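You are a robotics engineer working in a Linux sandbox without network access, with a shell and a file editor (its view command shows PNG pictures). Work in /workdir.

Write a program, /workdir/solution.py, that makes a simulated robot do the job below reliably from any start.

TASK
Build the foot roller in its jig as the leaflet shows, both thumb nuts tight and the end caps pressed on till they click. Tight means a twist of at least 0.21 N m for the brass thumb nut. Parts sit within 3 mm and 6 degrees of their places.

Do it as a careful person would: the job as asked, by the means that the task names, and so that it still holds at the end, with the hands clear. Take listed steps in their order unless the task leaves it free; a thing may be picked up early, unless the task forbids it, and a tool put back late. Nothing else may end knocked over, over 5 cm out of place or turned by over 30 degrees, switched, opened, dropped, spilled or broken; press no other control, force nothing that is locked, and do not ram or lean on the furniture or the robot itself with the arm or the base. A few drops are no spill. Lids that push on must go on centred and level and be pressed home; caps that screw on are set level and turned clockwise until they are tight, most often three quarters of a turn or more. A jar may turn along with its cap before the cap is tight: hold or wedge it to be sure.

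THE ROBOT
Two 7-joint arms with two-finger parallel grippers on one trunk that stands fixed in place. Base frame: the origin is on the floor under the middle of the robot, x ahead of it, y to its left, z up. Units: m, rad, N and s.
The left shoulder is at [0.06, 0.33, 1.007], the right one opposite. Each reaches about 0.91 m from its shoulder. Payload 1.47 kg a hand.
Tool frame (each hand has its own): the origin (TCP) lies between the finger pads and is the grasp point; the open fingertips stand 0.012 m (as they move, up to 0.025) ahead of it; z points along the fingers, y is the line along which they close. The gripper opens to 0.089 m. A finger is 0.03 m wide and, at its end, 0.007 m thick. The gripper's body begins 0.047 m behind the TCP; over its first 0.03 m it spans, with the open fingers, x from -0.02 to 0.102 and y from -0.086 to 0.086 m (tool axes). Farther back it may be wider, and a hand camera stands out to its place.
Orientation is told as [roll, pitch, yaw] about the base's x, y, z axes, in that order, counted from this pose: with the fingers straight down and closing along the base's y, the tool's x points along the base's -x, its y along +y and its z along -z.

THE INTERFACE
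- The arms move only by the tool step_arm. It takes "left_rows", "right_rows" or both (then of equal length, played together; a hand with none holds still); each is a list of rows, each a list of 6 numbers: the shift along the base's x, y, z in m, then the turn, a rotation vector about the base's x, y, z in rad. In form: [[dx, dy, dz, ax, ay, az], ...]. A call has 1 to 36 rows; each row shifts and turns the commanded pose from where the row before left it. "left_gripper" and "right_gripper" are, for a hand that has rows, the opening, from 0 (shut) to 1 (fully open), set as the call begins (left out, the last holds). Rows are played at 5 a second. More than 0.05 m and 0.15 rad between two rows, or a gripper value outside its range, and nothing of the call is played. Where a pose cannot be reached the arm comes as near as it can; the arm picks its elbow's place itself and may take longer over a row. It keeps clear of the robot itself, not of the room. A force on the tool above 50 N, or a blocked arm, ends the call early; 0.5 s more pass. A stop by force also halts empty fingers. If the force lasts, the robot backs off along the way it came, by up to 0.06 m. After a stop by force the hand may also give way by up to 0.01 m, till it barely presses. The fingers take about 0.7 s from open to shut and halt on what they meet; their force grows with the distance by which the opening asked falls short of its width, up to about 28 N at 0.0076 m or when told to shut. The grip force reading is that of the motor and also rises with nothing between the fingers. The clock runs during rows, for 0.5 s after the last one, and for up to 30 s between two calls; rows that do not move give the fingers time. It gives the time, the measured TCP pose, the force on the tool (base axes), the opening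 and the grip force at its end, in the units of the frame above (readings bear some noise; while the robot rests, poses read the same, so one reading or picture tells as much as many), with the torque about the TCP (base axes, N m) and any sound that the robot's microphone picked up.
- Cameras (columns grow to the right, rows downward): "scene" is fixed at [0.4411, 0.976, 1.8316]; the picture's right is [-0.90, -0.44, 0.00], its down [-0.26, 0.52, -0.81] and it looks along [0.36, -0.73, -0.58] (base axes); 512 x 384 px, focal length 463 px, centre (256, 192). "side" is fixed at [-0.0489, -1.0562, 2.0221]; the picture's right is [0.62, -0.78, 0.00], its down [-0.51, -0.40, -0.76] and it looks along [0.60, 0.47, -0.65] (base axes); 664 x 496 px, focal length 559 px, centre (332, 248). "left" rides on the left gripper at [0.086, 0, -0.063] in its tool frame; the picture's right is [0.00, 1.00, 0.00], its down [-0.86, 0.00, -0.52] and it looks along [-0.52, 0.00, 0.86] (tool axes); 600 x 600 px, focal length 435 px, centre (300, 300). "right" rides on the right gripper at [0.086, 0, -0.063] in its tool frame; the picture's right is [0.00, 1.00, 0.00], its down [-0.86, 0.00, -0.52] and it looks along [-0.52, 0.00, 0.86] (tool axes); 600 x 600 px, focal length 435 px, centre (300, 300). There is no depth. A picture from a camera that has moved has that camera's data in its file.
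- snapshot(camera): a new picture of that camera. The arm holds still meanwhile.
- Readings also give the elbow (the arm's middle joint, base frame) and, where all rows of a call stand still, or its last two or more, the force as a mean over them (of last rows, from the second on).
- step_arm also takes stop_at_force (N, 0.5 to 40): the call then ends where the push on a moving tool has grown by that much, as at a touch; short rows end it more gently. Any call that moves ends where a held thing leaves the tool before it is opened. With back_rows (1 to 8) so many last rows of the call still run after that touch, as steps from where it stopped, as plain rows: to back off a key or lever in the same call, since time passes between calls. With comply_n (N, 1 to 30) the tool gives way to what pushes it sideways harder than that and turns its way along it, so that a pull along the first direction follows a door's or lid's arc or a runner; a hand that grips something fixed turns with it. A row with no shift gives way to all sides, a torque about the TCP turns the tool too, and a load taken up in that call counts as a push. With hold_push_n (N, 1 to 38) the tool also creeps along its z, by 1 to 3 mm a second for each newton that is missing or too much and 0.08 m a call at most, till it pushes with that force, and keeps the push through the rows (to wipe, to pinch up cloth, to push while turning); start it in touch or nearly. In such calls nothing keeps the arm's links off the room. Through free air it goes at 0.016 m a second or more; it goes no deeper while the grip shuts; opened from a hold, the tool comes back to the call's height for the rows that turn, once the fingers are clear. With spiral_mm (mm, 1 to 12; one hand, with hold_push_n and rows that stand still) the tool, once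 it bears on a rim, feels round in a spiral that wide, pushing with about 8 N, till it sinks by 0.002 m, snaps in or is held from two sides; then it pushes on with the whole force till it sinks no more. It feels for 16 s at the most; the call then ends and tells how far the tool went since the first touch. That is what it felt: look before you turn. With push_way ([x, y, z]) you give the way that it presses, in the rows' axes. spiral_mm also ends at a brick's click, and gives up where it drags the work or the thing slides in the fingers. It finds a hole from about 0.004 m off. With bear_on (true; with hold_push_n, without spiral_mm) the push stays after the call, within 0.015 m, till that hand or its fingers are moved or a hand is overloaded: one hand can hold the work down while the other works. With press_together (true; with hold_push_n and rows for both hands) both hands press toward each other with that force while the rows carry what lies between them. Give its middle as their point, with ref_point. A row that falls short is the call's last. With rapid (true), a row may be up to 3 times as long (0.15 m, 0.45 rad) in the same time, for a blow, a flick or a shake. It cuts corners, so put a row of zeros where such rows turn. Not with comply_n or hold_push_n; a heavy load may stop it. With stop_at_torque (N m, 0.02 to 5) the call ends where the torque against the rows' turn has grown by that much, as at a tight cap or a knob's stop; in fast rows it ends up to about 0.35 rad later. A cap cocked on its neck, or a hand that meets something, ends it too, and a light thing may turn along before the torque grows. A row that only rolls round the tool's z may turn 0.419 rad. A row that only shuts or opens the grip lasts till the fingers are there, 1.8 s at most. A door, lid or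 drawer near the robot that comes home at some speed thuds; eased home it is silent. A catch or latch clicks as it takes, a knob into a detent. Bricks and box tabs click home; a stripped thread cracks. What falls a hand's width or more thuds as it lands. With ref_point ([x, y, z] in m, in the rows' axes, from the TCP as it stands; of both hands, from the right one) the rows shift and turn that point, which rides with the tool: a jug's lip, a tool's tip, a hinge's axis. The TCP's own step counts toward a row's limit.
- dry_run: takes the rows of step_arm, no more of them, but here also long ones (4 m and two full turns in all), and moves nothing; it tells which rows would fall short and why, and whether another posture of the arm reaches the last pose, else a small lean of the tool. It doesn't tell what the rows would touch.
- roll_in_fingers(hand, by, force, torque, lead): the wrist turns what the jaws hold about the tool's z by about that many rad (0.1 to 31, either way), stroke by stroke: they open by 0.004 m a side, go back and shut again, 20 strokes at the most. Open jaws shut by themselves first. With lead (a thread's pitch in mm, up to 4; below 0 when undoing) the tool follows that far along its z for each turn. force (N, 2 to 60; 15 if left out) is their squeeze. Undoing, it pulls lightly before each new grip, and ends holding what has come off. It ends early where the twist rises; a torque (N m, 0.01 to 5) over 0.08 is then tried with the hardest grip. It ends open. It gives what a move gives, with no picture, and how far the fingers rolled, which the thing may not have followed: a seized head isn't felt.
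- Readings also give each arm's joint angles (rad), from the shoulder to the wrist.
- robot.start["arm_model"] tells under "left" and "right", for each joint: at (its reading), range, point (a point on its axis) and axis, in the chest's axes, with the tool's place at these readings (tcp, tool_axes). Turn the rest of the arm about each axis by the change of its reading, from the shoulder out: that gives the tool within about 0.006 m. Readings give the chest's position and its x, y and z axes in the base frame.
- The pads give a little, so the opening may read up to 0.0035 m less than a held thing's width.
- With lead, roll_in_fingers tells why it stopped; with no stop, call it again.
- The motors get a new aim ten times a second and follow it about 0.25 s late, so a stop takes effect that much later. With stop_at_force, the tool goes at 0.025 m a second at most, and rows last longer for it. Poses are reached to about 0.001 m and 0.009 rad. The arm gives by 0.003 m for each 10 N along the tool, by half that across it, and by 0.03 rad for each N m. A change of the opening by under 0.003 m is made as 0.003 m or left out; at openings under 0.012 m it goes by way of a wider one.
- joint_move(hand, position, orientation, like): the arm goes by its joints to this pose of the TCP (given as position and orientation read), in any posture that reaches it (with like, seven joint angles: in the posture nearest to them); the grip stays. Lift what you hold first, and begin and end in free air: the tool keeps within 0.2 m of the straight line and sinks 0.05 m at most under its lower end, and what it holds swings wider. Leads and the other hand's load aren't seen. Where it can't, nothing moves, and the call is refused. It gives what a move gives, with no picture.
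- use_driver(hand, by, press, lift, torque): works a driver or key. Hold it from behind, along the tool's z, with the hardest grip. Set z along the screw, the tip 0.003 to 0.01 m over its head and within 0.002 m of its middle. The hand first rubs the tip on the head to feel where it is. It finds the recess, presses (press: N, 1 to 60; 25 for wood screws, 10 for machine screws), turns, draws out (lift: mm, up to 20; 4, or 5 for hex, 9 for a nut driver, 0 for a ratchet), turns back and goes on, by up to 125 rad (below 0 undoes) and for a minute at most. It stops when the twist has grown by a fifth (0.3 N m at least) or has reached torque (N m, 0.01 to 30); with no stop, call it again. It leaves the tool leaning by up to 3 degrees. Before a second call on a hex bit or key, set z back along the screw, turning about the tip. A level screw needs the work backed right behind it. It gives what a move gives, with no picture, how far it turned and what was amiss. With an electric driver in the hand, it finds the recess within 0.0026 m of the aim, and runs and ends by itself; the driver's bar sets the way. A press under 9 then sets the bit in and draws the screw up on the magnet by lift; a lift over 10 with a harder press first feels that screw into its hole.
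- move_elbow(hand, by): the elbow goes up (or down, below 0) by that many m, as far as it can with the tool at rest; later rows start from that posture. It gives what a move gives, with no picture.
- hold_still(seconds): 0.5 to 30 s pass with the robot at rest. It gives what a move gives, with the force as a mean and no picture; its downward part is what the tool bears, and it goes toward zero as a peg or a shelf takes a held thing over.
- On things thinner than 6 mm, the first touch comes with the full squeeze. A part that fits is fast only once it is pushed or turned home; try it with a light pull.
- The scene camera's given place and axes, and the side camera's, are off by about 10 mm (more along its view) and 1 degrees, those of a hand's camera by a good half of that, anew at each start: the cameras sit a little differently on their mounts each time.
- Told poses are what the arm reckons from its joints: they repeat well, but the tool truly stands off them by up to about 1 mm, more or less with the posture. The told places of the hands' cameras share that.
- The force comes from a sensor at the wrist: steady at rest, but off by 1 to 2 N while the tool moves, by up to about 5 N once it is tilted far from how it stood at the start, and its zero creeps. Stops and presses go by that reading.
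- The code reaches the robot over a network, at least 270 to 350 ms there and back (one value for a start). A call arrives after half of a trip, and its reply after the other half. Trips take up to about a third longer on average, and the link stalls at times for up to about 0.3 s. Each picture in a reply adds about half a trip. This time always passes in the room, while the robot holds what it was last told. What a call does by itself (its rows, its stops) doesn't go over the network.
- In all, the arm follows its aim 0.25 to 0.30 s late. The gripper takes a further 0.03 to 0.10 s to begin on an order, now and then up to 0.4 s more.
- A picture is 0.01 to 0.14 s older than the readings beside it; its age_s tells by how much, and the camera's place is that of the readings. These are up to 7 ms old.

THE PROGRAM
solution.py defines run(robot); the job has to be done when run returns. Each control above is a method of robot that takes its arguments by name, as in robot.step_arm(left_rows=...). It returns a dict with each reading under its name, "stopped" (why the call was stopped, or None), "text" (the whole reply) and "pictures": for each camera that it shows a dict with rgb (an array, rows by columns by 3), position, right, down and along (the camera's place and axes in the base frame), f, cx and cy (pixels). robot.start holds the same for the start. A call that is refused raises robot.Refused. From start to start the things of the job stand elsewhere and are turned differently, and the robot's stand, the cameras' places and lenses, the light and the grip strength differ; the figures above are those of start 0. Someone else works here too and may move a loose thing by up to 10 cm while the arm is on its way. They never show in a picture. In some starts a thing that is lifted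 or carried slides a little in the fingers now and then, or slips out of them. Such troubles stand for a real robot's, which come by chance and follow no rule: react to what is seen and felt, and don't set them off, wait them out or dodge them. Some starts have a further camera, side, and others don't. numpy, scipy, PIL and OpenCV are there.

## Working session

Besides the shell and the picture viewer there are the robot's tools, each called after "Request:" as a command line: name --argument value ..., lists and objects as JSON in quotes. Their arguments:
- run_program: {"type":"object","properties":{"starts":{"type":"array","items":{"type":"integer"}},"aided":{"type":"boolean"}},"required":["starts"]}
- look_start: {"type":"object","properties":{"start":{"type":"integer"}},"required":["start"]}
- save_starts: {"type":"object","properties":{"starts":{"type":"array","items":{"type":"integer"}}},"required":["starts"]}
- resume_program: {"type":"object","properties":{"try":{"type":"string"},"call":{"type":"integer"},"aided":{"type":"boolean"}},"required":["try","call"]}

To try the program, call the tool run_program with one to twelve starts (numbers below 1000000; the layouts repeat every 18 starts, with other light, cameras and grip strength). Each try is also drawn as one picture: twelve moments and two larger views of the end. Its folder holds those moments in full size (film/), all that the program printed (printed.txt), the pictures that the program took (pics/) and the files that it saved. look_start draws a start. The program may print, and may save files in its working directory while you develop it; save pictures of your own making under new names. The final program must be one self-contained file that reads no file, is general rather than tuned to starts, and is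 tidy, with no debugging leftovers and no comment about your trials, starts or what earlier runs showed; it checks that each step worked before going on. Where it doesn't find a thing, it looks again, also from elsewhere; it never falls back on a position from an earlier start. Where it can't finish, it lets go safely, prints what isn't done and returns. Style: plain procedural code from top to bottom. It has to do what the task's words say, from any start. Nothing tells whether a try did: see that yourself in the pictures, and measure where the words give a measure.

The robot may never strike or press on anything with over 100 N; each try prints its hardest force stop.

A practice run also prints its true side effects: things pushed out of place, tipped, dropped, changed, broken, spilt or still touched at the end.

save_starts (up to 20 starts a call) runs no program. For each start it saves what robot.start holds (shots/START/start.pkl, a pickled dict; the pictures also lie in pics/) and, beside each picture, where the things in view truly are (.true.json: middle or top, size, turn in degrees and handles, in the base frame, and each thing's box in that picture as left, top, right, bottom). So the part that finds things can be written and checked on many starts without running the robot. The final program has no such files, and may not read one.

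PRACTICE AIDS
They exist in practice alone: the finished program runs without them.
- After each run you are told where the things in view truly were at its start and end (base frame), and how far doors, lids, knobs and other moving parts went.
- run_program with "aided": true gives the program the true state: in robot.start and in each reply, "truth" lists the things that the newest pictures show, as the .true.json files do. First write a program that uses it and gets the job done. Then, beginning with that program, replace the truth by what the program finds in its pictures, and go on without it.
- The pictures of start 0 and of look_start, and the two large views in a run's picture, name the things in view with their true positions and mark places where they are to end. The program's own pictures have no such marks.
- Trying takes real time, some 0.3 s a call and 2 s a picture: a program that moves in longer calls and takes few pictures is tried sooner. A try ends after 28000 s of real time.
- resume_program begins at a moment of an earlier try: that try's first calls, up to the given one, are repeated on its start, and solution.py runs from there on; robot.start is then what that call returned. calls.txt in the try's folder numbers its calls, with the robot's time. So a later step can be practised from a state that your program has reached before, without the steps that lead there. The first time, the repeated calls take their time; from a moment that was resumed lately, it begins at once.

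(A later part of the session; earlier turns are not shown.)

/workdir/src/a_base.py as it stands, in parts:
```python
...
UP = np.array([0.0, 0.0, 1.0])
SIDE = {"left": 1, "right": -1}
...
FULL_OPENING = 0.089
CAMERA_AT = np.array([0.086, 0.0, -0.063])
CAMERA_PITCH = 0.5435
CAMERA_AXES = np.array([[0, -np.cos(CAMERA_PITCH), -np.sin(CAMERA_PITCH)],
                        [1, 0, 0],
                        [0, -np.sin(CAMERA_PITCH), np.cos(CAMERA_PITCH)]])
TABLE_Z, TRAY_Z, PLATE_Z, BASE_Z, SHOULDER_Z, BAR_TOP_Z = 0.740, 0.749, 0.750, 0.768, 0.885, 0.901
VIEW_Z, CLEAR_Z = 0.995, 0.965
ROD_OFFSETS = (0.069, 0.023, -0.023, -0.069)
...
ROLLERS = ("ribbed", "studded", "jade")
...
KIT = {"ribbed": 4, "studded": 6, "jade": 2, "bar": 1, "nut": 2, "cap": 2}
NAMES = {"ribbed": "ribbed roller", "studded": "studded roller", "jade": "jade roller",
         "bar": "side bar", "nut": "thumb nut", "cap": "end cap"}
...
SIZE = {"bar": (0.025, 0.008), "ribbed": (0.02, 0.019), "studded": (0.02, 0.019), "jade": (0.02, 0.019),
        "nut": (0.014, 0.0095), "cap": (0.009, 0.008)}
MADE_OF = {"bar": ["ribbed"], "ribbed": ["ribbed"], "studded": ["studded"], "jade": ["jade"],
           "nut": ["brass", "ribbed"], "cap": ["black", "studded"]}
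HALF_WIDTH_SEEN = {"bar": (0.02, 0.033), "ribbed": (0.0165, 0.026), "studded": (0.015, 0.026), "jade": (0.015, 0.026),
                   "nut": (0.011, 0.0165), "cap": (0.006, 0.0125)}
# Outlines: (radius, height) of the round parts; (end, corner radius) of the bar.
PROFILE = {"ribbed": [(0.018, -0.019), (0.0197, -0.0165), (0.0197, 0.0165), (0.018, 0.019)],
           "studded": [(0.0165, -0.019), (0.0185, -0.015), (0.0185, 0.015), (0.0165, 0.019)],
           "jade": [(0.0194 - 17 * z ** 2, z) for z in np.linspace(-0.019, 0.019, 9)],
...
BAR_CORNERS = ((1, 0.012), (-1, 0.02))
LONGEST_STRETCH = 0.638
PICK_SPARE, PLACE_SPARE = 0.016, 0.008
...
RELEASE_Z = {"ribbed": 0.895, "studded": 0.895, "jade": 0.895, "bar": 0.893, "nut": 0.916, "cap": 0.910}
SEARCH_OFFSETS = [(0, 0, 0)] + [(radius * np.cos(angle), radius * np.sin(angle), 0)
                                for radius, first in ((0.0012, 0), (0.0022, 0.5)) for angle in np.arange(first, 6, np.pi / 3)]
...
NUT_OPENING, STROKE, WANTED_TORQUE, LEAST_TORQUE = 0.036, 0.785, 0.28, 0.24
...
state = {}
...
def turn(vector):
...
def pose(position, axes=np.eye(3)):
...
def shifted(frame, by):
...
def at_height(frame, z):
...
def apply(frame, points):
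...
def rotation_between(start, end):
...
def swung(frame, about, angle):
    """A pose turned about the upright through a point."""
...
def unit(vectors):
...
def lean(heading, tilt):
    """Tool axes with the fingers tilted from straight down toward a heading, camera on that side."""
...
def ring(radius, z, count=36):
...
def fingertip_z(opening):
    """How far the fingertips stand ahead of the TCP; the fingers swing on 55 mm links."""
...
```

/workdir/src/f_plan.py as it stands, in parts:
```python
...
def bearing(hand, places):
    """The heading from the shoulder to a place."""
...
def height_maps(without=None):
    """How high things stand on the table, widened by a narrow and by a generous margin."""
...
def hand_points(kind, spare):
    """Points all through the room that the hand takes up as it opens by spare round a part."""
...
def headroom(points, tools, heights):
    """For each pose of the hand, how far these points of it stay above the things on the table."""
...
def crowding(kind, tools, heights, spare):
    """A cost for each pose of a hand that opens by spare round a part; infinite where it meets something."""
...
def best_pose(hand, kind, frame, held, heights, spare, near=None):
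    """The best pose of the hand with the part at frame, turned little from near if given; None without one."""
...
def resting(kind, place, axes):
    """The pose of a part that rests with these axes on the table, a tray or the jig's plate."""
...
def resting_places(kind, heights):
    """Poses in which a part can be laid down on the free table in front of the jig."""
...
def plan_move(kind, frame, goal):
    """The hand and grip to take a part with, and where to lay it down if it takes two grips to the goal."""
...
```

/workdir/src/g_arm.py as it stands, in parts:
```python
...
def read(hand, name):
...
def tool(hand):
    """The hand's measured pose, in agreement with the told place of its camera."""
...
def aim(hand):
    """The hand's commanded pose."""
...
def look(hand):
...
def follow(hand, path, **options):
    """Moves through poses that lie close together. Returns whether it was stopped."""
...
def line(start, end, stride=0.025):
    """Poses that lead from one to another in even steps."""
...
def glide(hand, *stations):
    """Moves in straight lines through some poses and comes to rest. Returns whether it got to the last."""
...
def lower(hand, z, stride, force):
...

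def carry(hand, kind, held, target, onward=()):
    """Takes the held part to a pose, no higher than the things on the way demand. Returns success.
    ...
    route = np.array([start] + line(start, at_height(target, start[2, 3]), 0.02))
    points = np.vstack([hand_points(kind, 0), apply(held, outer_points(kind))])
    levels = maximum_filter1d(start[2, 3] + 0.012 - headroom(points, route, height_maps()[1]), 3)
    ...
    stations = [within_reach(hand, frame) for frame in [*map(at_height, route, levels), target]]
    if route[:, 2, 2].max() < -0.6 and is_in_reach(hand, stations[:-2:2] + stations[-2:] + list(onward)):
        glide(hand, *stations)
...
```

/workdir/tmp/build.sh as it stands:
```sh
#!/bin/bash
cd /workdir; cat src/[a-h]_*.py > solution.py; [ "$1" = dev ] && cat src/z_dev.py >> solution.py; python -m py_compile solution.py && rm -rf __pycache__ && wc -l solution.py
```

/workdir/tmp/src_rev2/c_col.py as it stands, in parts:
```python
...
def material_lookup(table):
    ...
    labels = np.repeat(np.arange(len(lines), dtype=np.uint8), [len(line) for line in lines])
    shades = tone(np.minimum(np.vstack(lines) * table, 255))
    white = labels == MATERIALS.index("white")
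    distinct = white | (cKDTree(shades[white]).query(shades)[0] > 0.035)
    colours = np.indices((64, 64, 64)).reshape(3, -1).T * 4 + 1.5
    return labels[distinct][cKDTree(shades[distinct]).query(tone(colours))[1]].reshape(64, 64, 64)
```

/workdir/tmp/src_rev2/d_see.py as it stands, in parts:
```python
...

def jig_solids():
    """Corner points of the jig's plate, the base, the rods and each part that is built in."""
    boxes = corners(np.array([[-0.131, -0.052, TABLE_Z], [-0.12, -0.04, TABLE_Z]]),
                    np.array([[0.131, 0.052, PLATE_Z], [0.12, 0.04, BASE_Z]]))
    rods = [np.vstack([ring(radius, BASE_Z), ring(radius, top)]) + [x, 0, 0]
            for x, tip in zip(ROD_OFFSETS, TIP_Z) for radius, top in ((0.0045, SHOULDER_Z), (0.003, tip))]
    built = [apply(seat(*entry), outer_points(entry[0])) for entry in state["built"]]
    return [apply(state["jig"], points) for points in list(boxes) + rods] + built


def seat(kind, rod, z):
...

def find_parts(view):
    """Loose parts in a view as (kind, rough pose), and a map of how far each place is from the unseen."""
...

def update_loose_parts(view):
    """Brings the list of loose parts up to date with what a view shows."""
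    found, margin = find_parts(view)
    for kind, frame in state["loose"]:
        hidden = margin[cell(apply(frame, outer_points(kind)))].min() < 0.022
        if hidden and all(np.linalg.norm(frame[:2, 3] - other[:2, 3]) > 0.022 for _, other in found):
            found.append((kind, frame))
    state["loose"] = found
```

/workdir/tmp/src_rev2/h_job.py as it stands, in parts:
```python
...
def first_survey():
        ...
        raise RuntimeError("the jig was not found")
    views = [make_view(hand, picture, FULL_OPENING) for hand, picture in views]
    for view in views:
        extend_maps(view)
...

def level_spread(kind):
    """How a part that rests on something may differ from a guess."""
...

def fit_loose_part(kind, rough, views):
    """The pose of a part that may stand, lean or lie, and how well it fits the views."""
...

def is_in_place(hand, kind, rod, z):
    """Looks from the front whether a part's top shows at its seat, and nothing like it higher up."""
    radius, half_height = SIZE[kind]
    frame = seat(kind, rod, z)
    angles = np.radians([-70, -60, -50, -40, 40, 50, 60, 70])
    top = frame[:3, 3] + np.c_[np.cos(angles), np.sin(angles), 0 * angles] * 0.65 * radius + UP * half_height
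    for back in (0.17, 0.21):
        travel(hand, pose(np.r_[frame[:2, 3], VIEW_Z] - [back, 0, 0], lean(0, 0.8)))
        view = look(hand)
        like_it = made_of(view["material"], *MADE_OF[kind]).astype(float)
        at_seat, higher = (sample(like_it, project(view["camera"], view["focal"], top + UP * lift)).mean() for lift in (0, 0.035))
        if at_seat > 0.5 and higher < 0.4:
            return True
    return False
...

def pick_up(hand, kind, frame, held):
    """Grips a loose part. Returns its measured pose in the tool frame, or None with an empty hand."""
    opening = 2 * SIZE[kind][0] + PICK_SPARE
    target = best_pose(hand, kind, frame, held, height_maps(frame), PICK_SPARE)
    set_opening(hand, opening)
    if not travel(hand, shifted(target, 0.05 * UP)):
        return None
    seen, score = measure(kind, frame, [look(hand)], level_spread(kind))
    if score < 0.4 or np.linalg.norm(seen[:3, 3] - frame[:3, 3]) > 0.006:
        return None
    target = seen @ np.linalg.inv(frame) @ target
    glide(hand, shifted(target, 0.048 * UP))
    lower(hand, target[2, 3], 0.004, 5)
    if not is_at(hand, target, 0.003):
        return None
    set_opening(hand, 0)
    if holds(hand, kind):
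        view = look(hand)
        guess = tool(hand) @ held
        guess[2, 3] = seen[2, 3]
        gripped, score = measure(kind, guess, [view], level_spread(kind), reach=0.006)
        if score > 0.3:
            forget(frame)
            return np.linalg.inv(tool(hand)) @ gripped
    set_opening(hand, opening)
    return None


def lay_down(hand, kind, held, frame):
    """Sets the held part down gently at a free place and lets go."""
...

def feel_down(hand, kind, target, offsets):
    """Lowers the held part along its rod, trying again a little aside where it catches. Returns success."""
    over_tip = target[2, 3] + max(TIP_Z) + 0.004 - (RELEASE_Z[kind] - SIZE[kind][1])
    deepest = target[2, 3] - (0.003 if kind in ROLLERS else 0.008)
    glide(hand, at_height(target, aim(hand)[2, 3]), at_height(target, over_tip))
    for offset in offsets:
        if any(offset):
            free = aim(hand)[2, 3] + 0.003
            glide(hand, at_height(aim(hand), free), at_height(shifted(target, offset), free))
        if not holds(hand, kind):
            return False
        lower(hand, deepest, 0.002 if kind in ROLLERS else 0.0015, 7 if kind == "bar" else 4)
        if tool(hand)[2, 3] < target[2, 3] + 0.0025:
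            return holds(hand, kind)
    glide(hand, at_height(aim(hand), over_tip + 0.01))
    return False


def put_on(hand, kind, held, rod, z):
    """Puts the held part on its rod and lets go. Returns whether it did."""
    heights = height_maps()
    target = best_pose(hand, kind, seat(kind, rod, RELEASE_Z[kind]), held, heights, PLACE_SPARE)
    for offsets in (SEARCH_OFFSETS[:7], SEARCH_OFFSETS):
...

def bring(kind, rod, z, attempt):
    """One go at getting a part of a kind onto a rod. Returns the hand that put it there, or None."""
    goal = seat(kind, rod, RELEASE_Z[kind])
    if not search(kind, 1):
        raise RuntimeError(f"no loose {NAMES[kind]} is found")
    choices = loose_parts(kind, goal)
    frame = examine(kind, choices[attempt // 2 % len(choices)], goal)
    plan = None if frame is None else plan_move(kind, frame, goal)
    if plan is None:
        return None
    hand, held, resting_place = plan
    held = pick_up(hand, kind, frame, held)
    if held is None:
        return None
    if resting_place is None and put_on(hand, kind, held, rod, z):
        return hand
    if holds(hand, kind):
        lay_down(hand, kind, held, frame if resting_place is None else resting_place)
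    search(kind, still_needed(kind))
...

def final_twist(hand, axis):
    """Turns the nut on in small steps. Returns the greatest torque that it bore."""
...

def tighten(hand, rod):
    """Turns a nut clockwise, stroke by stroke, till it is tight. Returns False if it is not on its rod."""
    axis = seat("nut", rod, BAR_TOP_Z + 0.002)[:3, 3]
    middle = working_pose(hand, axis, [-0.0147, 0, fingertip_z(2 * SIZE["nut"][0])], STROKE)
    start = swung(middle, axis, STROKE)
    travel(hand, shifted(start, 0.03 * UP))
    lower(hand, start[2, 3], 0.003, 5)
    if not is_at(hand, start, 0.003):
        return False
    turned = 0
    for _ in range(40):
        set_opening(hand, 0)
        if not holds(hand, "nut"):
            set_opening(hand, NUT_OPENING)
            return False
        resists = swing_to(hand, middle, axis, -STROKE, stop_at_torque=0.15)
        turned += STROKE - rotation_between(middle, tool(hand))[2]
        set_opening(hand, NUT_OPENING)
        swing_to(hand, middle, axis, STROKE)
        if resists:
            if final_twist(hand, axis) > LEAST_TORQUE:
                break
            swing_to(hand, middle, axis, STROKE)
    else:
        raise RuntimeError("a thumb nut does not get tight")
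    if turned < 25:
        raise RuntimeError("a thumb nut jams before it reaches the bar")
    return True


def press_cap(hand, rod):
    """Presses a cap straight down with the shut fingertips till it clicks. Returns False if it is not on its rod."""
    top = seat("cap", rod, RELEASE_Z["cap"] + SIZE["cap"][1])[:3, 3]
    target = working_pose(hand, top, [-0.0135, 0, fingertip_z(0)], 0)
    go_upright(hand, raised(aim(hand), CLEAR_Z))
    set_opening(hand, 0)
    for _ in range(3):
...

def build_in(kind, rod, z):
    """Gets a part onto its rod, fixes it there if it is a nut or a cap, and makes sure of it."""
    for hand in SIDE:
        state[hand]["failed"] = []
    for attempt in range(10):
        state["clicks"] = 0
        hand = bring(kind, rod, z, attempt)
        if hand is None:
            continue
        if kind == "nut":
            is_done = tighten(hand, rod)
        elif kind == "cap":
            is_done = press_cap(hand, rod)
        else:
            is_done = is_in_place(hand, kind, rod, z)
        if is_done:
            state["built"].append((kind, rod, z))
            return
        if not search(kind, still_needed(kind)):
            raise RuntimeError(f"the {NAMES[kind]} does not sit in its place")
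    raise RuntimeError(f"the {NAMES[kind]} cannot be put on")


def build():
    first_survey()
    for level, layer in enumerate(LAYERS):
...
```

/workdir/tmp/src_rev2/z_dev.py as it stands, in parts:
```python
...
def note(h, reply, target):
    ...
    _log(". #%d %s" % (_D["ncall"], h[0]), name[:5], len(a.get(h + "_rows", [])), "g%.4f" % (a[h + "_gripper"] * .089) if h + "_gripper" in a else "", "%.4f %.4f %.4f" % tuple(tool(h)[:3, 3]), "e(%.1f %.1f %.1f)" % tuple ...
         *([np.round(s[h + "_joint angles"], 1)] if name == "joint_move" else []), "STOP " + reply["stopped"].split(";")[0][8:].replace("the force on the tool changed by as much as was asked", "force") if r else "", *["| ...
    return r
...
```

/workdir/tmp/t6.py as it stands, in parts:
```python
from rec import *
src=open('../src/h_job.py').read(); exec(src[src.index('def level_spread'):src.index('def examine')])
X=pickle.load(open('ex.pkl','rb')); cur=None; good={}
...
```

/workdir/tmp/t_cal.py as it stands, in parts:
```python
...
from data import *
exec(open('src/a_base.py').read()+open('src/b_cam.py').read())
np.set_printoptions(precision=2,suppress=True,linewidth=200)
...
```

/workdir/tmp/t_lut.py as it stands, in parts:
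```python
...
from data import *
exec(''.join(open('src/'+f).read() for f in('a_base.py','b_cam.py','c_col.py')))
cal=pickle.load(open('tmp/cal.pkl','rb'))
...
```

```bash
cd /workdir/tmp && python - <<'E'
from ed import *
sub('a_base.py','"studded": [(0.0165, -0.019), (0.0185, -0.015), (0.0185, 0.015), (0.0165, 0.019)]','"studded": [(0.0175, -0.019), (0.0193, -0.015), (0.0193, 0.015), (0.0175, 0.019)]')
sub('a_base.py','VIEW_Z, CLEAR_Z = 0.995, 0.965','VIEW_Z, CLOSE_VIEW_Z, CLEAR_Z = 0.995, 0.85, 0.965')
sub('a_base.py','LONGEST_STRETCH =','# The tilts from upright at which a small part can come to rest on its side.\nLYING_TILTS = {"nut": (0.92, np.pi / 2), "cap": (np.pi / 2,)}\nLONGEST_STRETCH =')
sub('a_base.py','"nut": (0.011, 0.0165)','"nut": (0.008, 0.0165)')
func('d_see.py','jig_solids','''
def jig_solids():
    """Corner points of the jig's plate, its blocks, the base, the rods and each part that is built in."""
    halves = np.array([[0.131, 0.052], [0.12, 0.04], [0.109, 0.027]])
    boxes = corners(np.c_[-halves, np.full(3, TABLE_Z)], np.c_[halves, [PLATE_Z, BASE_Z, BASE_Z]])
    rods = [np.vstack([ring(radius, BASE_Z), ring(radius, top)]) + [x, 0, 0]
            for x, tip in zip(ROD_OFFSETS, TIP_Z) for radius, top in ((0.0045, SHOULDER_Z), (0.003, tip))]
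    built = [apply(seat(*entry), outer_points(entry[0])) for entry in state["built"]]
    return [apply(state["jig"], points) for points in list(boxes) + rods] + built
''')
func('d_see.py','find_parts','''
def masked(view, solids):
    """The view with the material -2 wherever these solids show."""
    material = view["material"].copy()
    for points in solids:
        pixels = np.clip(project(view["camera"], view["focal"], points), -9999, 9999)
        cv2.fillConvexPoly(material, cv2.convexHull(pixels.astype(np.int32)), -2)
    return dict(view, material=material)


def distance_inside(mask):
    return cv2.distanceTransform(mask.astype(np.uint8), cv2.DIST_L2, 5) / 1000


def find_parts(view):
    """Loose parts in a view as (kind, rough pose). A black cap cannot be told from the jig's plate."""
    wanted = state["table"] & ~cv2.dilate(state["leaflet"], disc(5))
    found = []
    for kind, (radius, half_height) in SIZE.items():
        plan = plan_view(masked(view, jig_solids()[0 if kind == "cap" else 2:]), TRAY_Z + 1.15 * half_height)
        margin = distance_inside(plan != -1 if kind in ROLLERS else plan >= 0)
        mask = cv2.morphologyEx(made_of(plan, *MADE_OF[kind]), cv2.MORPH_OPEN, disc(1))
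        mask = cv2.morphologyEx(mask, cv2.MORPH_CLOSE, disc(8 if kind == "bar" else 3))
        for hole in patches(1 - mask, most=300):
            mask[cell(hole)] = 1
        depth, ground = distance_inside(mask), made_of(plan, "table", "white")
        least, most = HALF_WIDTH_SEEN[kind]
        for core in patches(depth > 0.75 * least, 4, 9000):
            middle, length, _, heading = middle_and_extent(core)
            if ((0.16 < length < 0.22 if kind == "bar" else length < 2.2 * radius)
                    and least < depth[cell(core)].max() < most and wanted[cell(middle)]
                    and margin[cell(core)].min() > 0.75 * least + 0.004
                    and ground[cell(middle + ring(1.5 * radius, 0)[:, :2])].mean() > 0.3
                    and all(np.linalg.norm(middle - other[:2, 3]) > 0.02 for _, other in found)):
                found.append((kind, pose(np.r_[middle, TRAY_Z + half_height], turn(UP * heading))))
    return found
''')
func('d_see.py','update_loose_parts','''
def update_loose_parts(view):
    """Brings the list of loose parts up to date with what a view shows."""
    found = find_parts(view)
    margin = distance_inside(plan_view(masked(view, jig_solids()), TRAY_Z + 0.01) >= 0)
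    for kind, frame in state["loose"]:
        hidden = margin[cell(apply(frame, outer_points(kind)))].min() < 0.022
        if hidden and all(np.linalg.norm(frame[:2, 3] - other[:2, 3]) > 0.022 for _, other in found):
            found.append((kind, frame))
    state["loose"] = found
''')
sub('h_job.py','''    views = [make_view(hand, picture, FULL_OPENING) for hand, picture in views]
''','''    fill(state["tray"], jig_solids()[0], 1)
    views = [make_view(hand, picture, FULL_OPENING) for hand, picture in views]
''')
func('h_job.py','level_spread','''
def level_spread(kind, frame):
    """How a part that rests on something may differ from a guess."""
    return np.array([0.003, 0.003, 1e-5, 1e-5, 1e-5, 0.03 if kind == "bar" else 1e-5 + 0.1 * np.hypot(*frame[:2, 2])])
''')
func('h_job.py','fit_loose_part','''
def fit_roller(kind, rough, views):
    """The pose of a roller that may stand, lean or lie, and how well it fits two views."""
    radius, half_height = SIZE[kind]
    place = np.r_[rough[:2, 3], TRAY_Z + half_height - 0.003]
    postures = [np.eye(3)] + [turn(UP * k * np.pi / 6) @ turn([0, np.pi / 2, 0]) for k in range(6)]
    fits = [measure(kind, pose(place, axes), views, np.repeat([0.004, 0.15], 3)) for axes in postures]
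    frame, score = max(fits, key=lambda fit: fit[1] + 0.06 * abs(fit[0][2, 2]))
    axis = frame[:3, 2]
    if axis[2] > np.cos(0.14):
        flat_axis, height = UP, half_height
    elif abs(axis[2]) < 0.14:
        flat_axis, height = unit(axis * [1, 1, 0]), radius
    else:
        return frame, score
    z = min(TABLE_Z + height, TRAY_Z + height, key=lambda level: abs(level - frame[2, 3]))
    flat = pose(np.r_[frame[:2, 3], z if abs(z - frame[2, 3]) < 0.0045 else frame[2, 3]],
                Rotation.align_vectors([flat_axis], [axis])[0].as_matrix() @ frame[:3, :3])
    return measure(kind, flat, views, level_spread(kind, flat), reach=0.004)[0], score


def fit_resting(kind, rough, views, axes):
    """The pose of a part that rests with about these axes, as the mean over two views, and how well it fits."""
    guess = resting(kind, rough[:3, 3], axes)
    (one, score), (other, other_score) = (measure(kind, guess, [view], level_spread(kind, guess)) for view in views)
    return pose((one[:3, 3] + other[:3, 3]) / 2, turn(rotation_between(one, other) / 2) @ one[:3, :3]), (score + other_score) / 2


def fit_loose_part(kind, rough, views):
    """The pose of a loose part, and how well it fits two views."""
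    if kind in ROLLERS:
        return fit_roller(kind, rough, views)
    if kind == "bar":
        postures = [turn(UP * angle) @ rough[:3, :3] for angle in (0, np.pi)]
    else:
        postures = [np.eye(3)] + [turn(UP * k * np.pi / 6) @ turn([0, tilt, 0]) for tilt in LYING_TILTS[kind] for k in range(12)]
    return max((fit_resting(kind, rough, views, axes) for axes in postures), key=lambda fit: fit[1] + 0.08 * (fit[0][2, 2] > 0.9))
''')
func('h_job.py','examine','''
def examine(kind, rough, goal, back):
    """Looks at a loose part from two sides, at a small one from closer by. Returns its pose, or None."""
    plan = plan_move(kind, rough, goal)
    hand = plan[0] if plan else "left" if rough[1, 3] > 0 else "right"
    heading = bearing(hand, rough[:3, 3])
    z, aside = (CLOSE_VIEW_Z, 0.06) if kind in LYING_TILTS else (VIEW_Z, 0.1)
    views = []
    for side in (1, -1):
        place = np.r_[rough[:2, 3], z] + turn(UP * heading) @ [-back, side * aside, 0]
        viewpoint = pose(np.maximum(place, [0.4, -1, 0]), lean(heading, CAMERA_PITCH))
        room = headroom(hand_points("cap", 0.07), viewpoint[None], height_maps()[1])[0]
        travel(hand, shifted(viewpoint, UP * max(0.02 - room, 0)))
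        views.append(look(hand))
        update_loose_parts(views[-1])
    nearest = loose_parts(kind, rough)[:1]
    if not nearest or np.linalg.norm(nearest[0][:2, 3] - rough[:2, 3]) > 0.04:
        return None
    forget(nearest[0])
    frame, score = fit_loose_part(kind, nearest[0], views)
    if score < 0.4:
        return None
    state["loose"].append((kind, frame))
    return frame
''')
func('h_job.py','is_in_place','''
def is_in_place(hand, kind, rod, z):
    """Looks from the front whether the near half of a part's top shows at its seat."""
    radius, half_height = SIZE[kind]
    middle = seat(kind, rod, z)[:3, 3]
    top = middle + np.vstack([ring(share * radius, rise * half_height)[11:26] for share, rise in ((0.6, 1), (0.75, 1), (0.9, 0.7))])
    for back in (0.17, 0.21):
        travel(hand, pose(np.r_[middle[:2], VIEW_Z] - [back, 0, 0], lean(0, 0.8)))
        view = look(hand)
        if sample(made_of(view["material"], *MADE_OF[kind]).astype(float), project(view["camera"], view["focal"], top)).mean() > 0.6:
            return True
    return False
''')
func('h_job.py','pick_up','''
def pick_up(hand, kind, frame, held):
    """Grips a loose part and measures its pose in the tool frame. Returns False with an empty hand."""
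    opening = 2 * SIZE[kind][0] + PICK_SPARE
    target = best_pose(hand, kind, frame, held, height_maps(frame), PICK_SPARE)
    set_opening(hand, opening)
    if not travel(hand, shifted(target, 0.05 * UP)):
        return False
    seen, score = measure(kind, frame, [look(hand)], level_spread(kind, frame))
    if score < 0.4 or np.linalg.norm(seen[:3, 3] - frame[:3, 3]) > 0.006:
        return False
    target = seen @ np.linalg.inv(frame) @ target
    if glide(hand, shifted(target, 0.048 * UP)):
        lower(hand, target[2, 3], 0.004, 5)
    if is_at(hand, target, 0.003):
        set_opening(hand, 0)
        if holds(hand, kind):
            view = look(hand)
            gripped, score = measure(kind, at_height(tool(hand) @ held, seen[2, 3]), [view], level_spread(kind, seen), reach=0.006)
            if score > 0.3:
                forget(frame)
                state["held"] = np.linalg.inv(tool(hand)) @ gripped
                return True
        set_opening(hand, opening)
    state[hand]["failed"].append(target)
    return False
''')
func('h_job.py','lay_down','''
def let_go(hand):
    """Lowers what the hand holds till it touches, and opens the fingers."""
    lower(hand, TABLE_Z, 0.002, 3)
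    set_opening(hand, read(hand, "width") + PLACE_SPARE)


def lay_down(hand, kind, place):
    """Sets the held part down gently, at that place or another free one."""
    heights = height_maps()
    places = [place] + resting_places(kind, heights)
    for frame in places + [shifted(frame, 0.012 * UP) for frame in places]:
        target = best_pose(hand, kind, frame, state["held"], heights, PLACE_SPARE)
        if target is not None and carry(hand, kind, shifted(target, 0.02 * UP), [target]):
            let_go(hand)
            state["loose"].append((kind, tool(hand) @ state["held"]))
        if not holds(hand, kind):
            return
    raise RuntimeError(f"there is no place to lay the {NAMES[kind]} down")
''')
func('h_job.py','inspect','''
def inspect(hand, kind, target):
    """Measures the rods and the held part from beside the place where it goes. Returns success."""
    ahead = unit(np.cross(UP, target[:3, 1]))
    if kind == "bar":
        beside = raised(target, max(TIP_Z) + 0.05)
        camera = beside @ pose(CAMERA_AT, CAMERA_AXES)
        centre = camera[:3, 3] + camera[:3, 2] * (max(TIP_Z) - camera[2, 3]) / camera[2, 2]
        beside = shifted(beside, ahead * ((state["jig"][:3, 3] - centre) @ ahead - 0.02) - [0.065, 0, 0])
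    else:
        beside = shifted(raised(target, max(TIP_Z) + 0.03), -0.08 * ahead)
    if not carry(hand, kind, beside, [at_height(target, beside[2, 3]), target]):
        return False
    view = look(hand)
    if view["camera"][2, 2] < -0.6:
        measure_rods(view, bare_rods(), 0.004)
    expected, axes = tool(hand) @ state["held"], tool(hand)[:3, :3]
    _, score_if_still = measure(kind, expected, [view], np.full(6, 1e-6), axes, 0.0025)
    slid, score = measure(kind, expected, [view], np.array([0.003, 1e-5, 0.003, 1e-5, 0.05, 1e-5]), axes)
    if score > max(score_if_still + 0.15, 0.45) and np.linalg.norm(slid[:3, 3] - expected[:3, 3]) < SIZE[kind][0]:
        state["held"] = np.linalg.inv(tool(hand)) @ slid
        return True
    return score_if_still > 0.35
''')
func('h_job.py','feel_down','''
def feel_down(hand, kind, target, offsets):
    """Lowers the held part along its rod, trying again a little aside where it catches.

    Returns whether the part went down there, in the fingers or out of them.
    """
    over_tip = shifted(target, UP * (max(TIP_Z) + 0.01 - (RELEASE_Z[kind] - SIZE[kind][1])))
    deepest = target[2, 3] - (0.003 if kind in ROLLERS else 0.008)
    if not (glide(hand, at_height(target, aim(hand)[2, 3]), over_tip) or travel(hand, over_tip)):
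        return False
    for offset in offsets:
        if any(offset):
            free = aim(hand)[2, 3] + 0.003
            glide(hand, at_height(aim(hand), free), at_height(shifted(target, offset), free))
        if holds(hand, kind):
            lower(hand, deepest, 0.002 if kind in ROLLERS else 0.0015, 7 if kind == "bar" else 4)
        z = tool(hand)[2, 3]
        if not holds(hand, kind) or z < target[2, 3] + 0.0025 and is_at(hand, at_height(target, z)):
            return True
    glide(hand, at_height(aim(hand), over_tip[2, 3]))
    return False
''')
func('h_job.py','put_on','''
def put_on(hand, kind, rod, z):
    """Puts the held part on its rod and lets go. Returns whether it did."""
    heights = height_maps()
    target = best_pose(hand, kind, seat(kind, rod, RELEASE_Z[kind]), state["held"], heights, PLACE_SPARE)
    for offsets in (SEARCH_OFFSETS[:7], SEARCH_OFFSETS):
        if target is None or not inspect(hand, kind, target):
            return False
        target = best_pose(hand, kind, seat(kind, rod, RELEASE_Z[kind]), state["held"], heights, PLACE_SPARE, target)
        if target is not None and feel_down(hand, kind, target, offsets):
            break
    else:
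        return False
    if kind in ROLLERS and holds(hand, kind):
        deeper = np.array(line(aim(hand), shifted(target, UP * (z - RELEASE_Z[kind])), 0.002))
        free = np.cumprod(np.isfinite(crowding(kind, deeper, heights, PLACE_SPARE))).sum()
        if free > 2:
            lower(hand, deeper[free - 2, 2, 3], 0.004, 4)
    set_opening(hand, 2 * SIZE[kind][0] + PLACE_SPARE)
    return True
''')
func('h_job.py','bring','''
def bring(kind, rod, z, attempt):
    """One go at getting a part of a kind onto a rod. Returns the hand that put it there, or None."""
    goal = seat(kind, rod, RELEASE_Z[kind])
    choices = loose_parts(kind, goal)
    frame = examine(kind, choices[attempt // 3 % len(choices)], goal, (0.09, 0.12, 0.06)[attempt % 3])
    plan = None if frame is None else plan_move(kind, frame, goal)
    if plan is None:
        return None
    hand, held, resting_place = plan
    if not pick_up(hand, kind, frame, held):
        return None
    if resting_place is None and put_on(hand, kind, rod, z):
        return hand
    if holds(hand, kind):
        lay_down(hand, kind, frame if resting_place is None else resting_place)
    return None
''')
func('h_job.py','final_twist','''
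def resting_torque(hand, axis):
    torques = []
    for _ in range(6):
        follow(hand, [aim(hand)])
        torques.append(torque_about(hand, axis))
    return np.mean(torques)


def final_twist(hand, axis):
    """Turns the nut on in small steps. Returns the greatest torque that it bore.

    The sensor's zero drifts as the hand turns, so it is read with open fingers before and after.
    """
    zero = resting_torque(hand, axis)
    set_opening(hand, 0)
    torques = [zero] * 3
    while len(torques) < 45 and np.mean(torques[-3:]) < zero + WANTED_TORQUE:
        follow(hand, [swung(aim(hand), axis, -0.025)])
        torques.append(torque_about(hand, axis))
    set_opening(hand, NUT_OPENING)
    zeros = np.linspace(zero, resting_torque(hand, axis), len(torques))
    return np.convolve(torques - zeros, np.full(3, 1 / 3), "valid").max()
''')
func('h_job.py','tighten','''
def tighten(hand, rod):
    """Turns a nut clockwise, stroke by stroke, till it is tight. Returns False if it is not on its rod."""
    axis = seat("nut", rod, BAR_TOP_Z + 0.002)[:3, 3]
    middle = working_pose(hand, axis, [-0.0147, 0, fingertip_z(2 * SIZE["nut"][0])], STROKE)
    end = swung(middle, axis, -STROKE)
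    if travel(hand, shifted(end, 0.03 * UP)):
        lower(hand, end[2, 3], 0.003, 5)
    if not is_at(hand, end, 0.003):
        return False
    turned, drifts, resists = 0, [], False
    for _ in range(40):
        zero_at_end = read(hand, "wrist_torque")[2]
        swing_to(hand, middle, axis, STROKE)
        if not resists:
            drifts.append(zero_at_end - read(hand, "wrist_torque")[2])
        elif final_twist(hand, axis) > LEAST_TORQUE:
            break
        else:
            turned += STROKE - rotation_between(middle, tool(hand))[2]
            swing_to(hand, middle, axis, STROKE)
        set_opening(hand, 0)
        if not holds(hand, "nut"):
            set_opening(hand, NUT_OPENING)
            return False
        stopped = swing_to(hand, middle, axis, -STROKE, stop_at_torque=0.15 + float(np.clip(np.mean(drifts), 0, 0.15)))
        turned += STROKE - rotation_between(middle, tool(hand))[2]
        loaded = torque_about(hand, axis)
        set_opening(hand, NUT_OPENING)
        resists = stopped or loaded - torque_about(hand, axis) > 0.12
    else:
        raise RuntimeError("a thumb nut does not get tight")
    if turned < 25:
        raise RuntimeError("a thumb nut jams before it reaches the bar")
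    return True
''')
func('h_job.py','build_in','''
def build_in(kind, rod, z):
    """Gets a part onto its rod, fixes it there if it is a nut or a cap, and makes sure of it."""
    for hand in SIDE:
        state[hand]["failed"] = []
    for attempt in range(12):
        if not search(kind, still_needed(kind)) and not loose_parts(kind):
            raise RuntimeError(f"no loose {NAMES[kind]} is found")
        state["clicks"] = 0
        hand = bring(kind, rod, z, attempt)
        if hand is None:
            continue
        if kind == "nut":
            is_done = tighten(hand, rod)
        elif kind == "cap":
            is_done = press_cap(hand, rod)
        else:
            is_done = is_in_place(hand, kind, rod, z)
        if is_done:
            state["built"].append((kind, rod, z))
            return
        if not search(kind, still_needed(kind)):
            raise RuntimeError(f"the {NAMES[kind]} does not sit in its place")
    raise RuntimeError(f"the {NAMES[kind]} cannot be put on")
''')
sub('h_job.py','''    for hand in SIDE:
        park(hand)''','''    for hand in SIDE:
        if any(holds(hand, kind) for kind in KIT) and read(hand, "gripper_force") > 10:
            let_go(hand)
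    for hand in SIDE:
        park(hand)''')
sub('g_arm.py','def carry(hand, kind, held, target, onward=()):','def carry(hand, kind, target, onward):')
sub('g_arm.py','apply(held, outer_points(kind))','apply(state["held"], outer_points(kind))')
sub('g_arm.py','list(onward)','onward')
sub('z_dev.py','''if name == "joint_move" else [])''','''if name == "joint_move" or len(a.get(h + "_rows", [])) > 14 else [])''')
E
cd /workdir; tmp/build.sh dev
```

```text
1401 solution.py
```

```bash
cd /workdir/tmp && cat t_det.py | head -30; cat > t10.py <<'E'
# detection on every recorded picture against truth
from rec import *
from multiprocessing import Pool
cv2.setNumThreads(1)
def one(run):
    D=load_rec(run); out=[]; n_ok=0
    for n,r in D[1].items():
        if r[6] is None or r[9] is None or not (r[5][2,3]>.84 and abs(r[5][2,2]+np.cos(CAMERA_PITCH))<.01 and (r[5][2,3]>.99 or len(sys.argv)>2)) : continue
        s=shot(D,n); state['jig']=s['jig']; state['built']=s['built']
        if abs(s['width']-.04)<.001: continue
        for k,F in find_parts(s['view']):
            t=true_near(s,k,F[:3,3])
            if t is None and k!='cap' or k=='cap' and t is None and all(kk!='cap' or np.linalg.norm(F[:2,3]-G[:2,3])>.01 for kk,G in s['loose']): out.append('%d %s %s'%(n,k,F[:2,3].round(3)))
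            else: n_ok+=1
    return '%s ok %d false: %s'%(run,n_ok,'; '.join(out)[:400])
for o in Pool(2).map(one,runs(sys.argv[1])): print(o)
E
time python t10.py 016
```

```text
from dev import *
from collections import Counter
from multiprocessing import Pool
COL=np.array([(90,130,90),(255,255,255),(0,0,0),(240,190,120),(130,50,20),(0,255,0),(255,0,255),(0,0,255)],np.uint8)
def crop(s,c,txt):
    v=s['view']; u=project(v['camera'],435,np.array(c)); r=.045*435/np.linalg.norm(v['camera'][:3,3]-c)
    A=np.array([[r/60,0,u[0]-r],[0,r/60,u[1]-r]])
    im=np.hstack([cv2.warpAffine(x,A,(120,120),flags=cv2.WARP_INVERSE_MAP) for x in(s['pic']['rgb'],COL[v['material']])])
    cv2.putText(im,txt,(2,12),0,.45,(255,0,0),1); return im
def one(i):
    S,T=setup(i); ims=[]
    state['jig']=find_jig(S[0]['view'])
    for s in S:
        if s['tag'] in('first','survey'): extend_map(s['view'])
    allf=[]
    for k,s in enumerate(S):
        if s['tag']=='leaflet' or s['tag'][0] in('oblique','low'): continue
        F,margin=find_parts(s['view'])
        TT=[t for t in s['truth'] if kind_of(t['name'])]
        for kind,P in F:
            d=[np.linalg.norm(P[:2,3]-t['centre'][:2]) for t in TT+T if kind_of(t['name'])==kind]
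            if (not d or min(d)>.008) and kind!='cap': ims.append(crop(s,P[:3,3],f'F {i} {k} {kind} {min(d+[9])*1000:.0f}'))
            if s['tag'] in('first','survey') and all(np.linalg.norm(P[:2,3]-Q[:2,3])>.015 or q!=kind for q,Q in allf): allf.append((kind,P))
        if sum(q=='cap' for q,_ in F)>2: ims+=[crop(s,P[:3,3],f'cap {i} {k}') for q,P in F if q=='cap']
        for t in TT:
            kind=kind_of(t['name'])
            if margin[cell(t['centre'])]>(SIZE[kind][0]+.017 if kind!='bar' else .12) and not any(q==kind and np.linalg.norm(P[:2,3]-t['centre'][:2])<.012 for q,P in F): ims.append(crop(s,t['centre'],f'M {i} {k} {kind}'))
    c=Counter(q for q,_ in allf)
    if c!=dict(bar=1,ribbed=4,studded=6,jade=2,nut=2,cap=2): print(i,'COUNT',dict(c))
    return ims
016_start55 ok 128 false: 104 cap [ 0.666 -0.595]
016_start57 ok 129 false: 
016_start58 ok 150 false: 
016_start59 ok 183 false: 7 nut [0.637 0.378]; 7 nut [0.685 0.345]; 32 nut [0.635 0.376]; 32 nut [0.707 0.344]
016_start60 ok 232 false: 
016_start62 ok 203 false: 
016_start64 ok 140 false: 98 ribbed [0.767 0.055]
016_start65 ok 112 false: 
016_start68 ok 169 false: 36 nut [0.426 0.486]
016_start69 ok 124 false: 
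016_start70 ok 215 false: 
016_start71 ok 125 false: 
real	0m54.379s
user	1m38.249s
sys	0m5.180s
```

```bash
cd /workdir/tmp && time python t6.py bar nut cap 2>&1 | tail -30
```

```text
start59 nut [116, 117] true [0.651, -0.297, 0.758] 180 fit 0 [-0.2 -0.1  0.5] 0.90
start59 nut [122, 123] true [0.651, -0.296, 0.758] 180 fit 0 [-0.6 -0.7  0.5] 0.86
start59 nut [124, 125] true [0.651, -0.296, 0.758] 180 fit 0 [-0.4 -1.2  0.5] 0.87
start59 nut [130, 131] true [0.652, -0.296, 0.758] 180 fit 0 [-1.3 -0.2  0.5] 0.90
start59 nut [132, 133] true [0.652, -0.296, 0.758] 180 fit 0 [-0.6 -0.6  0.5] 0.85
start59 nut [134, 135] true [0.652, -0.296, 0.758] 180 fit 0 [-1.  -0.7  0.5] 0.89
start59 nut [140, 141] true [0.649, -0.297, 0.758] 180 fit 0 [-0.5 -0.7  0.5] 0.85
start69 bar [79, 80] true [0.774, -0.331, 0.757] 0 fit 0 [ 3.5  0.1 -2. ] 0.90
('bar', 0) 18 min 0.81 med 0.87
('nut', 0) 25 min 0.83 med 0.91
('cap', 0) 8 min 0.87 med 0.95
real	0m20.418s
user	0m20.168s
sys	0m0.479s
```

```bash
cd /workdir/tmp && python - <<'E'
from rec import *
ims=[]
for run,n,k,p in (('016_start59',7,'nut',(.637,.378)),('016_start59',7,'nut',(.685,.345)),('016_start59',32,'nut',(.707,.344)),('016_start68',36,'nut',(.426,.486)),('016_start64',98,'ribbed',(.767,.055)),('016_start55',104,'cap',(.666,-.595)),('016_start59',116,'nut',(.651,-.297)),('016_start59',118,'nut',(.651,-.297))):
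    D=load_rec(run); ims.append(crop(shot(D,n),k,[pose([*p,.76])],size=150))
sheet(ims,8)
E
```

```text
(no output)
```

View /workdir/tmp/a.png

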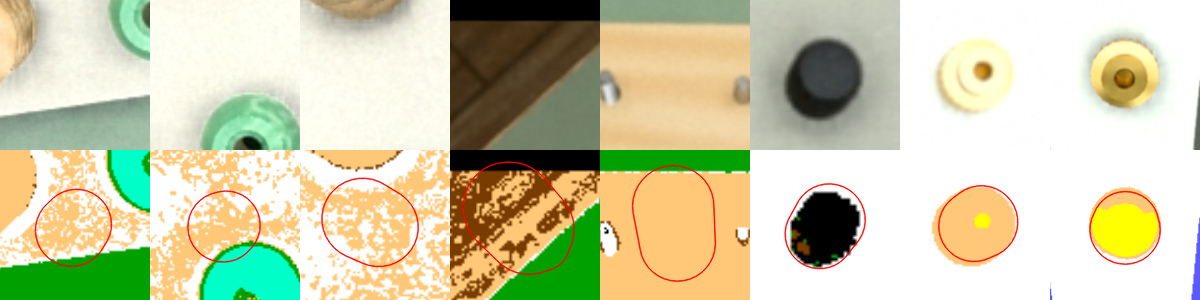

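```bash
cd /workdir/tmp && grep -h calibrate ../runs/016_start59/log.txt; python - <<'E'
from rec import *
D=load_rec('016_start59')
for n,p in ((7,(.637,.378)),(7,(.685,.345)),(32,(.707,.344)),(116,(.651,-.289)),(116,(.651,-.26))):
    s=shot(D,n); v=s['view']; u=project(v['camera'],435,np.array([*p,.755])).astype(int); print(n,s['hand'],u,s['pic']['rgb'][u[1]-3:u[1]+4,u[0]-3:u[0]+4].reshape(-1,3).mean(0).round())
ims=[]
for n in (7,116):
    s=shot(D,n); ims+=[cv2.resize(s['pic']['rgb'],(300,300)),cv2.resize(COL[s['view']['material']],(300,300))]
sheet(ims,4)
E
```

```text
   9.6   calibrate [-2.2224  3.8196 -9.3087] [171. 207. 183.] 0.9035476718403548
  25.2   calibrate [ 6.6614  0.0925 -7.4671] [173. 204. 180.] 0.966038961038961
7 left [215 396] [248. 248. 234.]
7 left [244 329] [252. 252. 236.]
32 left [ 66 181] [253. 252. 238.]
116 right [411 230] [254. 250. 202.]
116 right [374 228] [255. 255. 255.]
```

View /workdir/tmp/a.png

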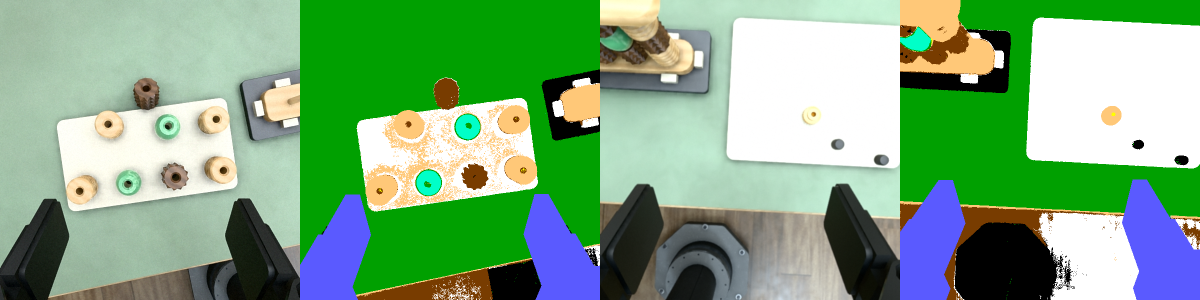

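```bash
cd /workdir/tmp && cat data.py | head -20; python - <<'E'
from dev import *
for i in range(18):
    for h in SIDE:
        if cal[i,h][1][1]>188:
            S,T=load(i); B={}
            for s in S:
                if s['hand']!=h: continue
                state[h]=dict(mount=cal[i,h][0],lookup=np.zeros((64,64,64),np.uint8)); v=make_view(h,s['pic'],s['width'])
                for t in s['truth']:
                    k=kind_of(t['name'])
                    if k in('ribbed','bar','nut') and t['tilt']<2:
                        P=np.array(t['centre'])+ring(.6*SIZE[k][0],SIZE[k][1],12); u=project(v['camera'],435,P)
                        if u.min()>5 and u.max()<590 and in_sight(v,u).all(): B.setdefault(k,[]).append(np.median(s['pic']['rgb'][u[:,1].astype(int),u[:,0].astype(int)],0))
            print(i,h,cal[i,h][1],{k:(len(b),max(b,key=lambda c:c[2]).astype(int).tolist()) for k,b in B.items()})
E
grep -h calibrate ../runs/016_*/log.txt | sed 's/.*\] \[/[/' | awk '{print $2}' | tr '\n' ' '
```

```text
import pickle,cv2,numpy as np,glob
def load(i):
    f=[f for f in glob.glob('/workdir/runs/01[234]_start*/data.pkl') if int(f.split('start')[1].split('/')[0])%18==i][0]
    S,T=pickle.load(open(f,'rb'))
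    for s in S: s['pic']['rgb']=cv2.imdecode(s['pic']['rgb'],1)
    return S,T
def grid(ims,n,path='/workdir/tmp/a.png',f=1):
    ims=list(ims); ims+=[ims[0]*0]*(-len(ims)%n)
    g=np.vstack([np.hstack(ims[k:k+n]) for k in range(0,len(ims),n)])
    if f!=1: g=cv2.resize(g,None,fx=f,fy=f,interpolation=cv2.INTER_AREA)
    cv2.imwrite(path,g[...,::-1] if g.ndim==3 else g)
7 right [201. 227. 189.] {'ribbed': (1, [255, 255, 212]), 'nut': (10, [255, 253, 182]), 'bar': (8, [254, 254, 213])}
13 right [167. 192. 164.] {'ribbed': (2, [254, 225, 178]), 'bar': (9, [255, 230, 189]), 'nut': (11, [255, 242, 202])}
123. 173. 142. 181. 163. 189. 207. 204. 165. 150. 163. 174. 163. 170. 145. 177. 141. 144. 140. 156. 154. 158. 169. 196. 
```

```bash
cd /workdir/tmp && python - <<'E'
from ed import *
sub('c_col.py','''    shades = tone(np.minimum(np.vstack(lines) * table, 255))
    white = labels == MATERIALS.index("white")
    distinct = white | (cKDTree(shades[white]).query(shades)[0] > 0.035)
''','''    shades = np.minimum(np.vstack(lines) * table, 255)
    distinct = (labels == MATERIALS.index("white")) | (shades.min(1) < 215)
''')
sub('c_col.py','cKDTree(shades[distinct]).query(tone(colours))','cKDTree(tone(shades[distinct])).query(tone(colours))')
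E
cat > t_det.py <<'E'
from dev import *
from collections import Counter
from multiprocessing import Pool
def one(i):
    S,T=setup(i); out=[]
    state['jig']=find_jig(S[0]['view']); measure_rods(S[1]['view'],range(4),.015)
    for s in S:
        if s['tag'] in('first','survey'): extend_maps(s['view'])
    for s in S:
        if s['tag'] in('first','survey'): update_loose_parts(s['view'])
    c=Counter(q for q,_ in state['loose'])
    if c!=KIT: out.append('COUNT %s'%dict(c))
    for k,s in enumerate(S):
        if s['tag']=='leaflet' or s['tag'][0] in('oblique',): continue
        F=find_parts(s['view']); margin=distance_inside(plan_view(masked(s['view'],jig_solids()),.76)>=0)
        TT=[t for t in s['truth'] if kind_of(t['name'])]
        for kind,P in F:
            d=[np.linalg.norm(P[:2,3]-t['centre'][:2]) for t in TT+T if kind_of(t['name'])==kind]
            if (not d or min(d)>.01) and kind!='cap': out.append(f'F {k} {kind} {P[:2,3]}')
        if sum(q=='cap' for q,_ in F)>2: out.append(f'caps {k}')
        for t in TT:
            kind=kind_of(t['name'])
            if margin[cell(t['centre'])]>(SIZE[kind][0]+.022 if kind!='bar' else .13) and not any(q==kind and np.linalg.norm(P[:2,3]-t['centre'][:2])<.012 for q,P in F): out.append(f'M {k} {s["tag"][0]} {kind}')
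    return i,out
cv2.setNumThreads(1)
for i,o in Pool(2).map(one,range(18)):
    if o: print(i,'; '.join(o)[:300])
E
time python t_det.py
```

```text
1 F 2 ribbed [ 0.724 -0.012]; F 6 ribbed [0.747 0.185]
2 F 1 ribbed [0.576 0.081]
3 M 18 low studded
11 F 2 ribbed [ 0.692 -0.022]; M 19 high ribbed
12 F 1 ribbed [0.668 0.126]
13 F 1 ribbed [0.682 0.125]
14 M 22 low ribbed
17 F 6 ribbed [0.582 0.334]
real	0m57.220s
user	1m46.929s
sys	0m4.557s
```

```bash
cd /workdir/tmp && python - <<'E'
from rec import *
ims=[]
for i,k,p in ((1,2,(.724,-.012)),(1,6,(.747,.185)),(2,1,(.576,.081)),(11,2,(.692,-.022)),(12,1,(.668,.126)),(17,6,(.582,.334)),(11,19,None),(3,18,None)):
    S,T=setup(i); state['jig']=find_jig(S[0]['view']); measure_rods(S[1]['view'],range(4),.015); s=S[k]
    if p is None: p=s['tag'][2][:2]
    s['view']=masked(s['view'],jig_solids()[2:]); s['view']['material']=np.maximum(s['view']['material'],-1)
    ims.append(crop(s,'ribbed',[pose([*p,.768])],size=150))
sheet(ims,8)
E
```

```text
(no output)
```

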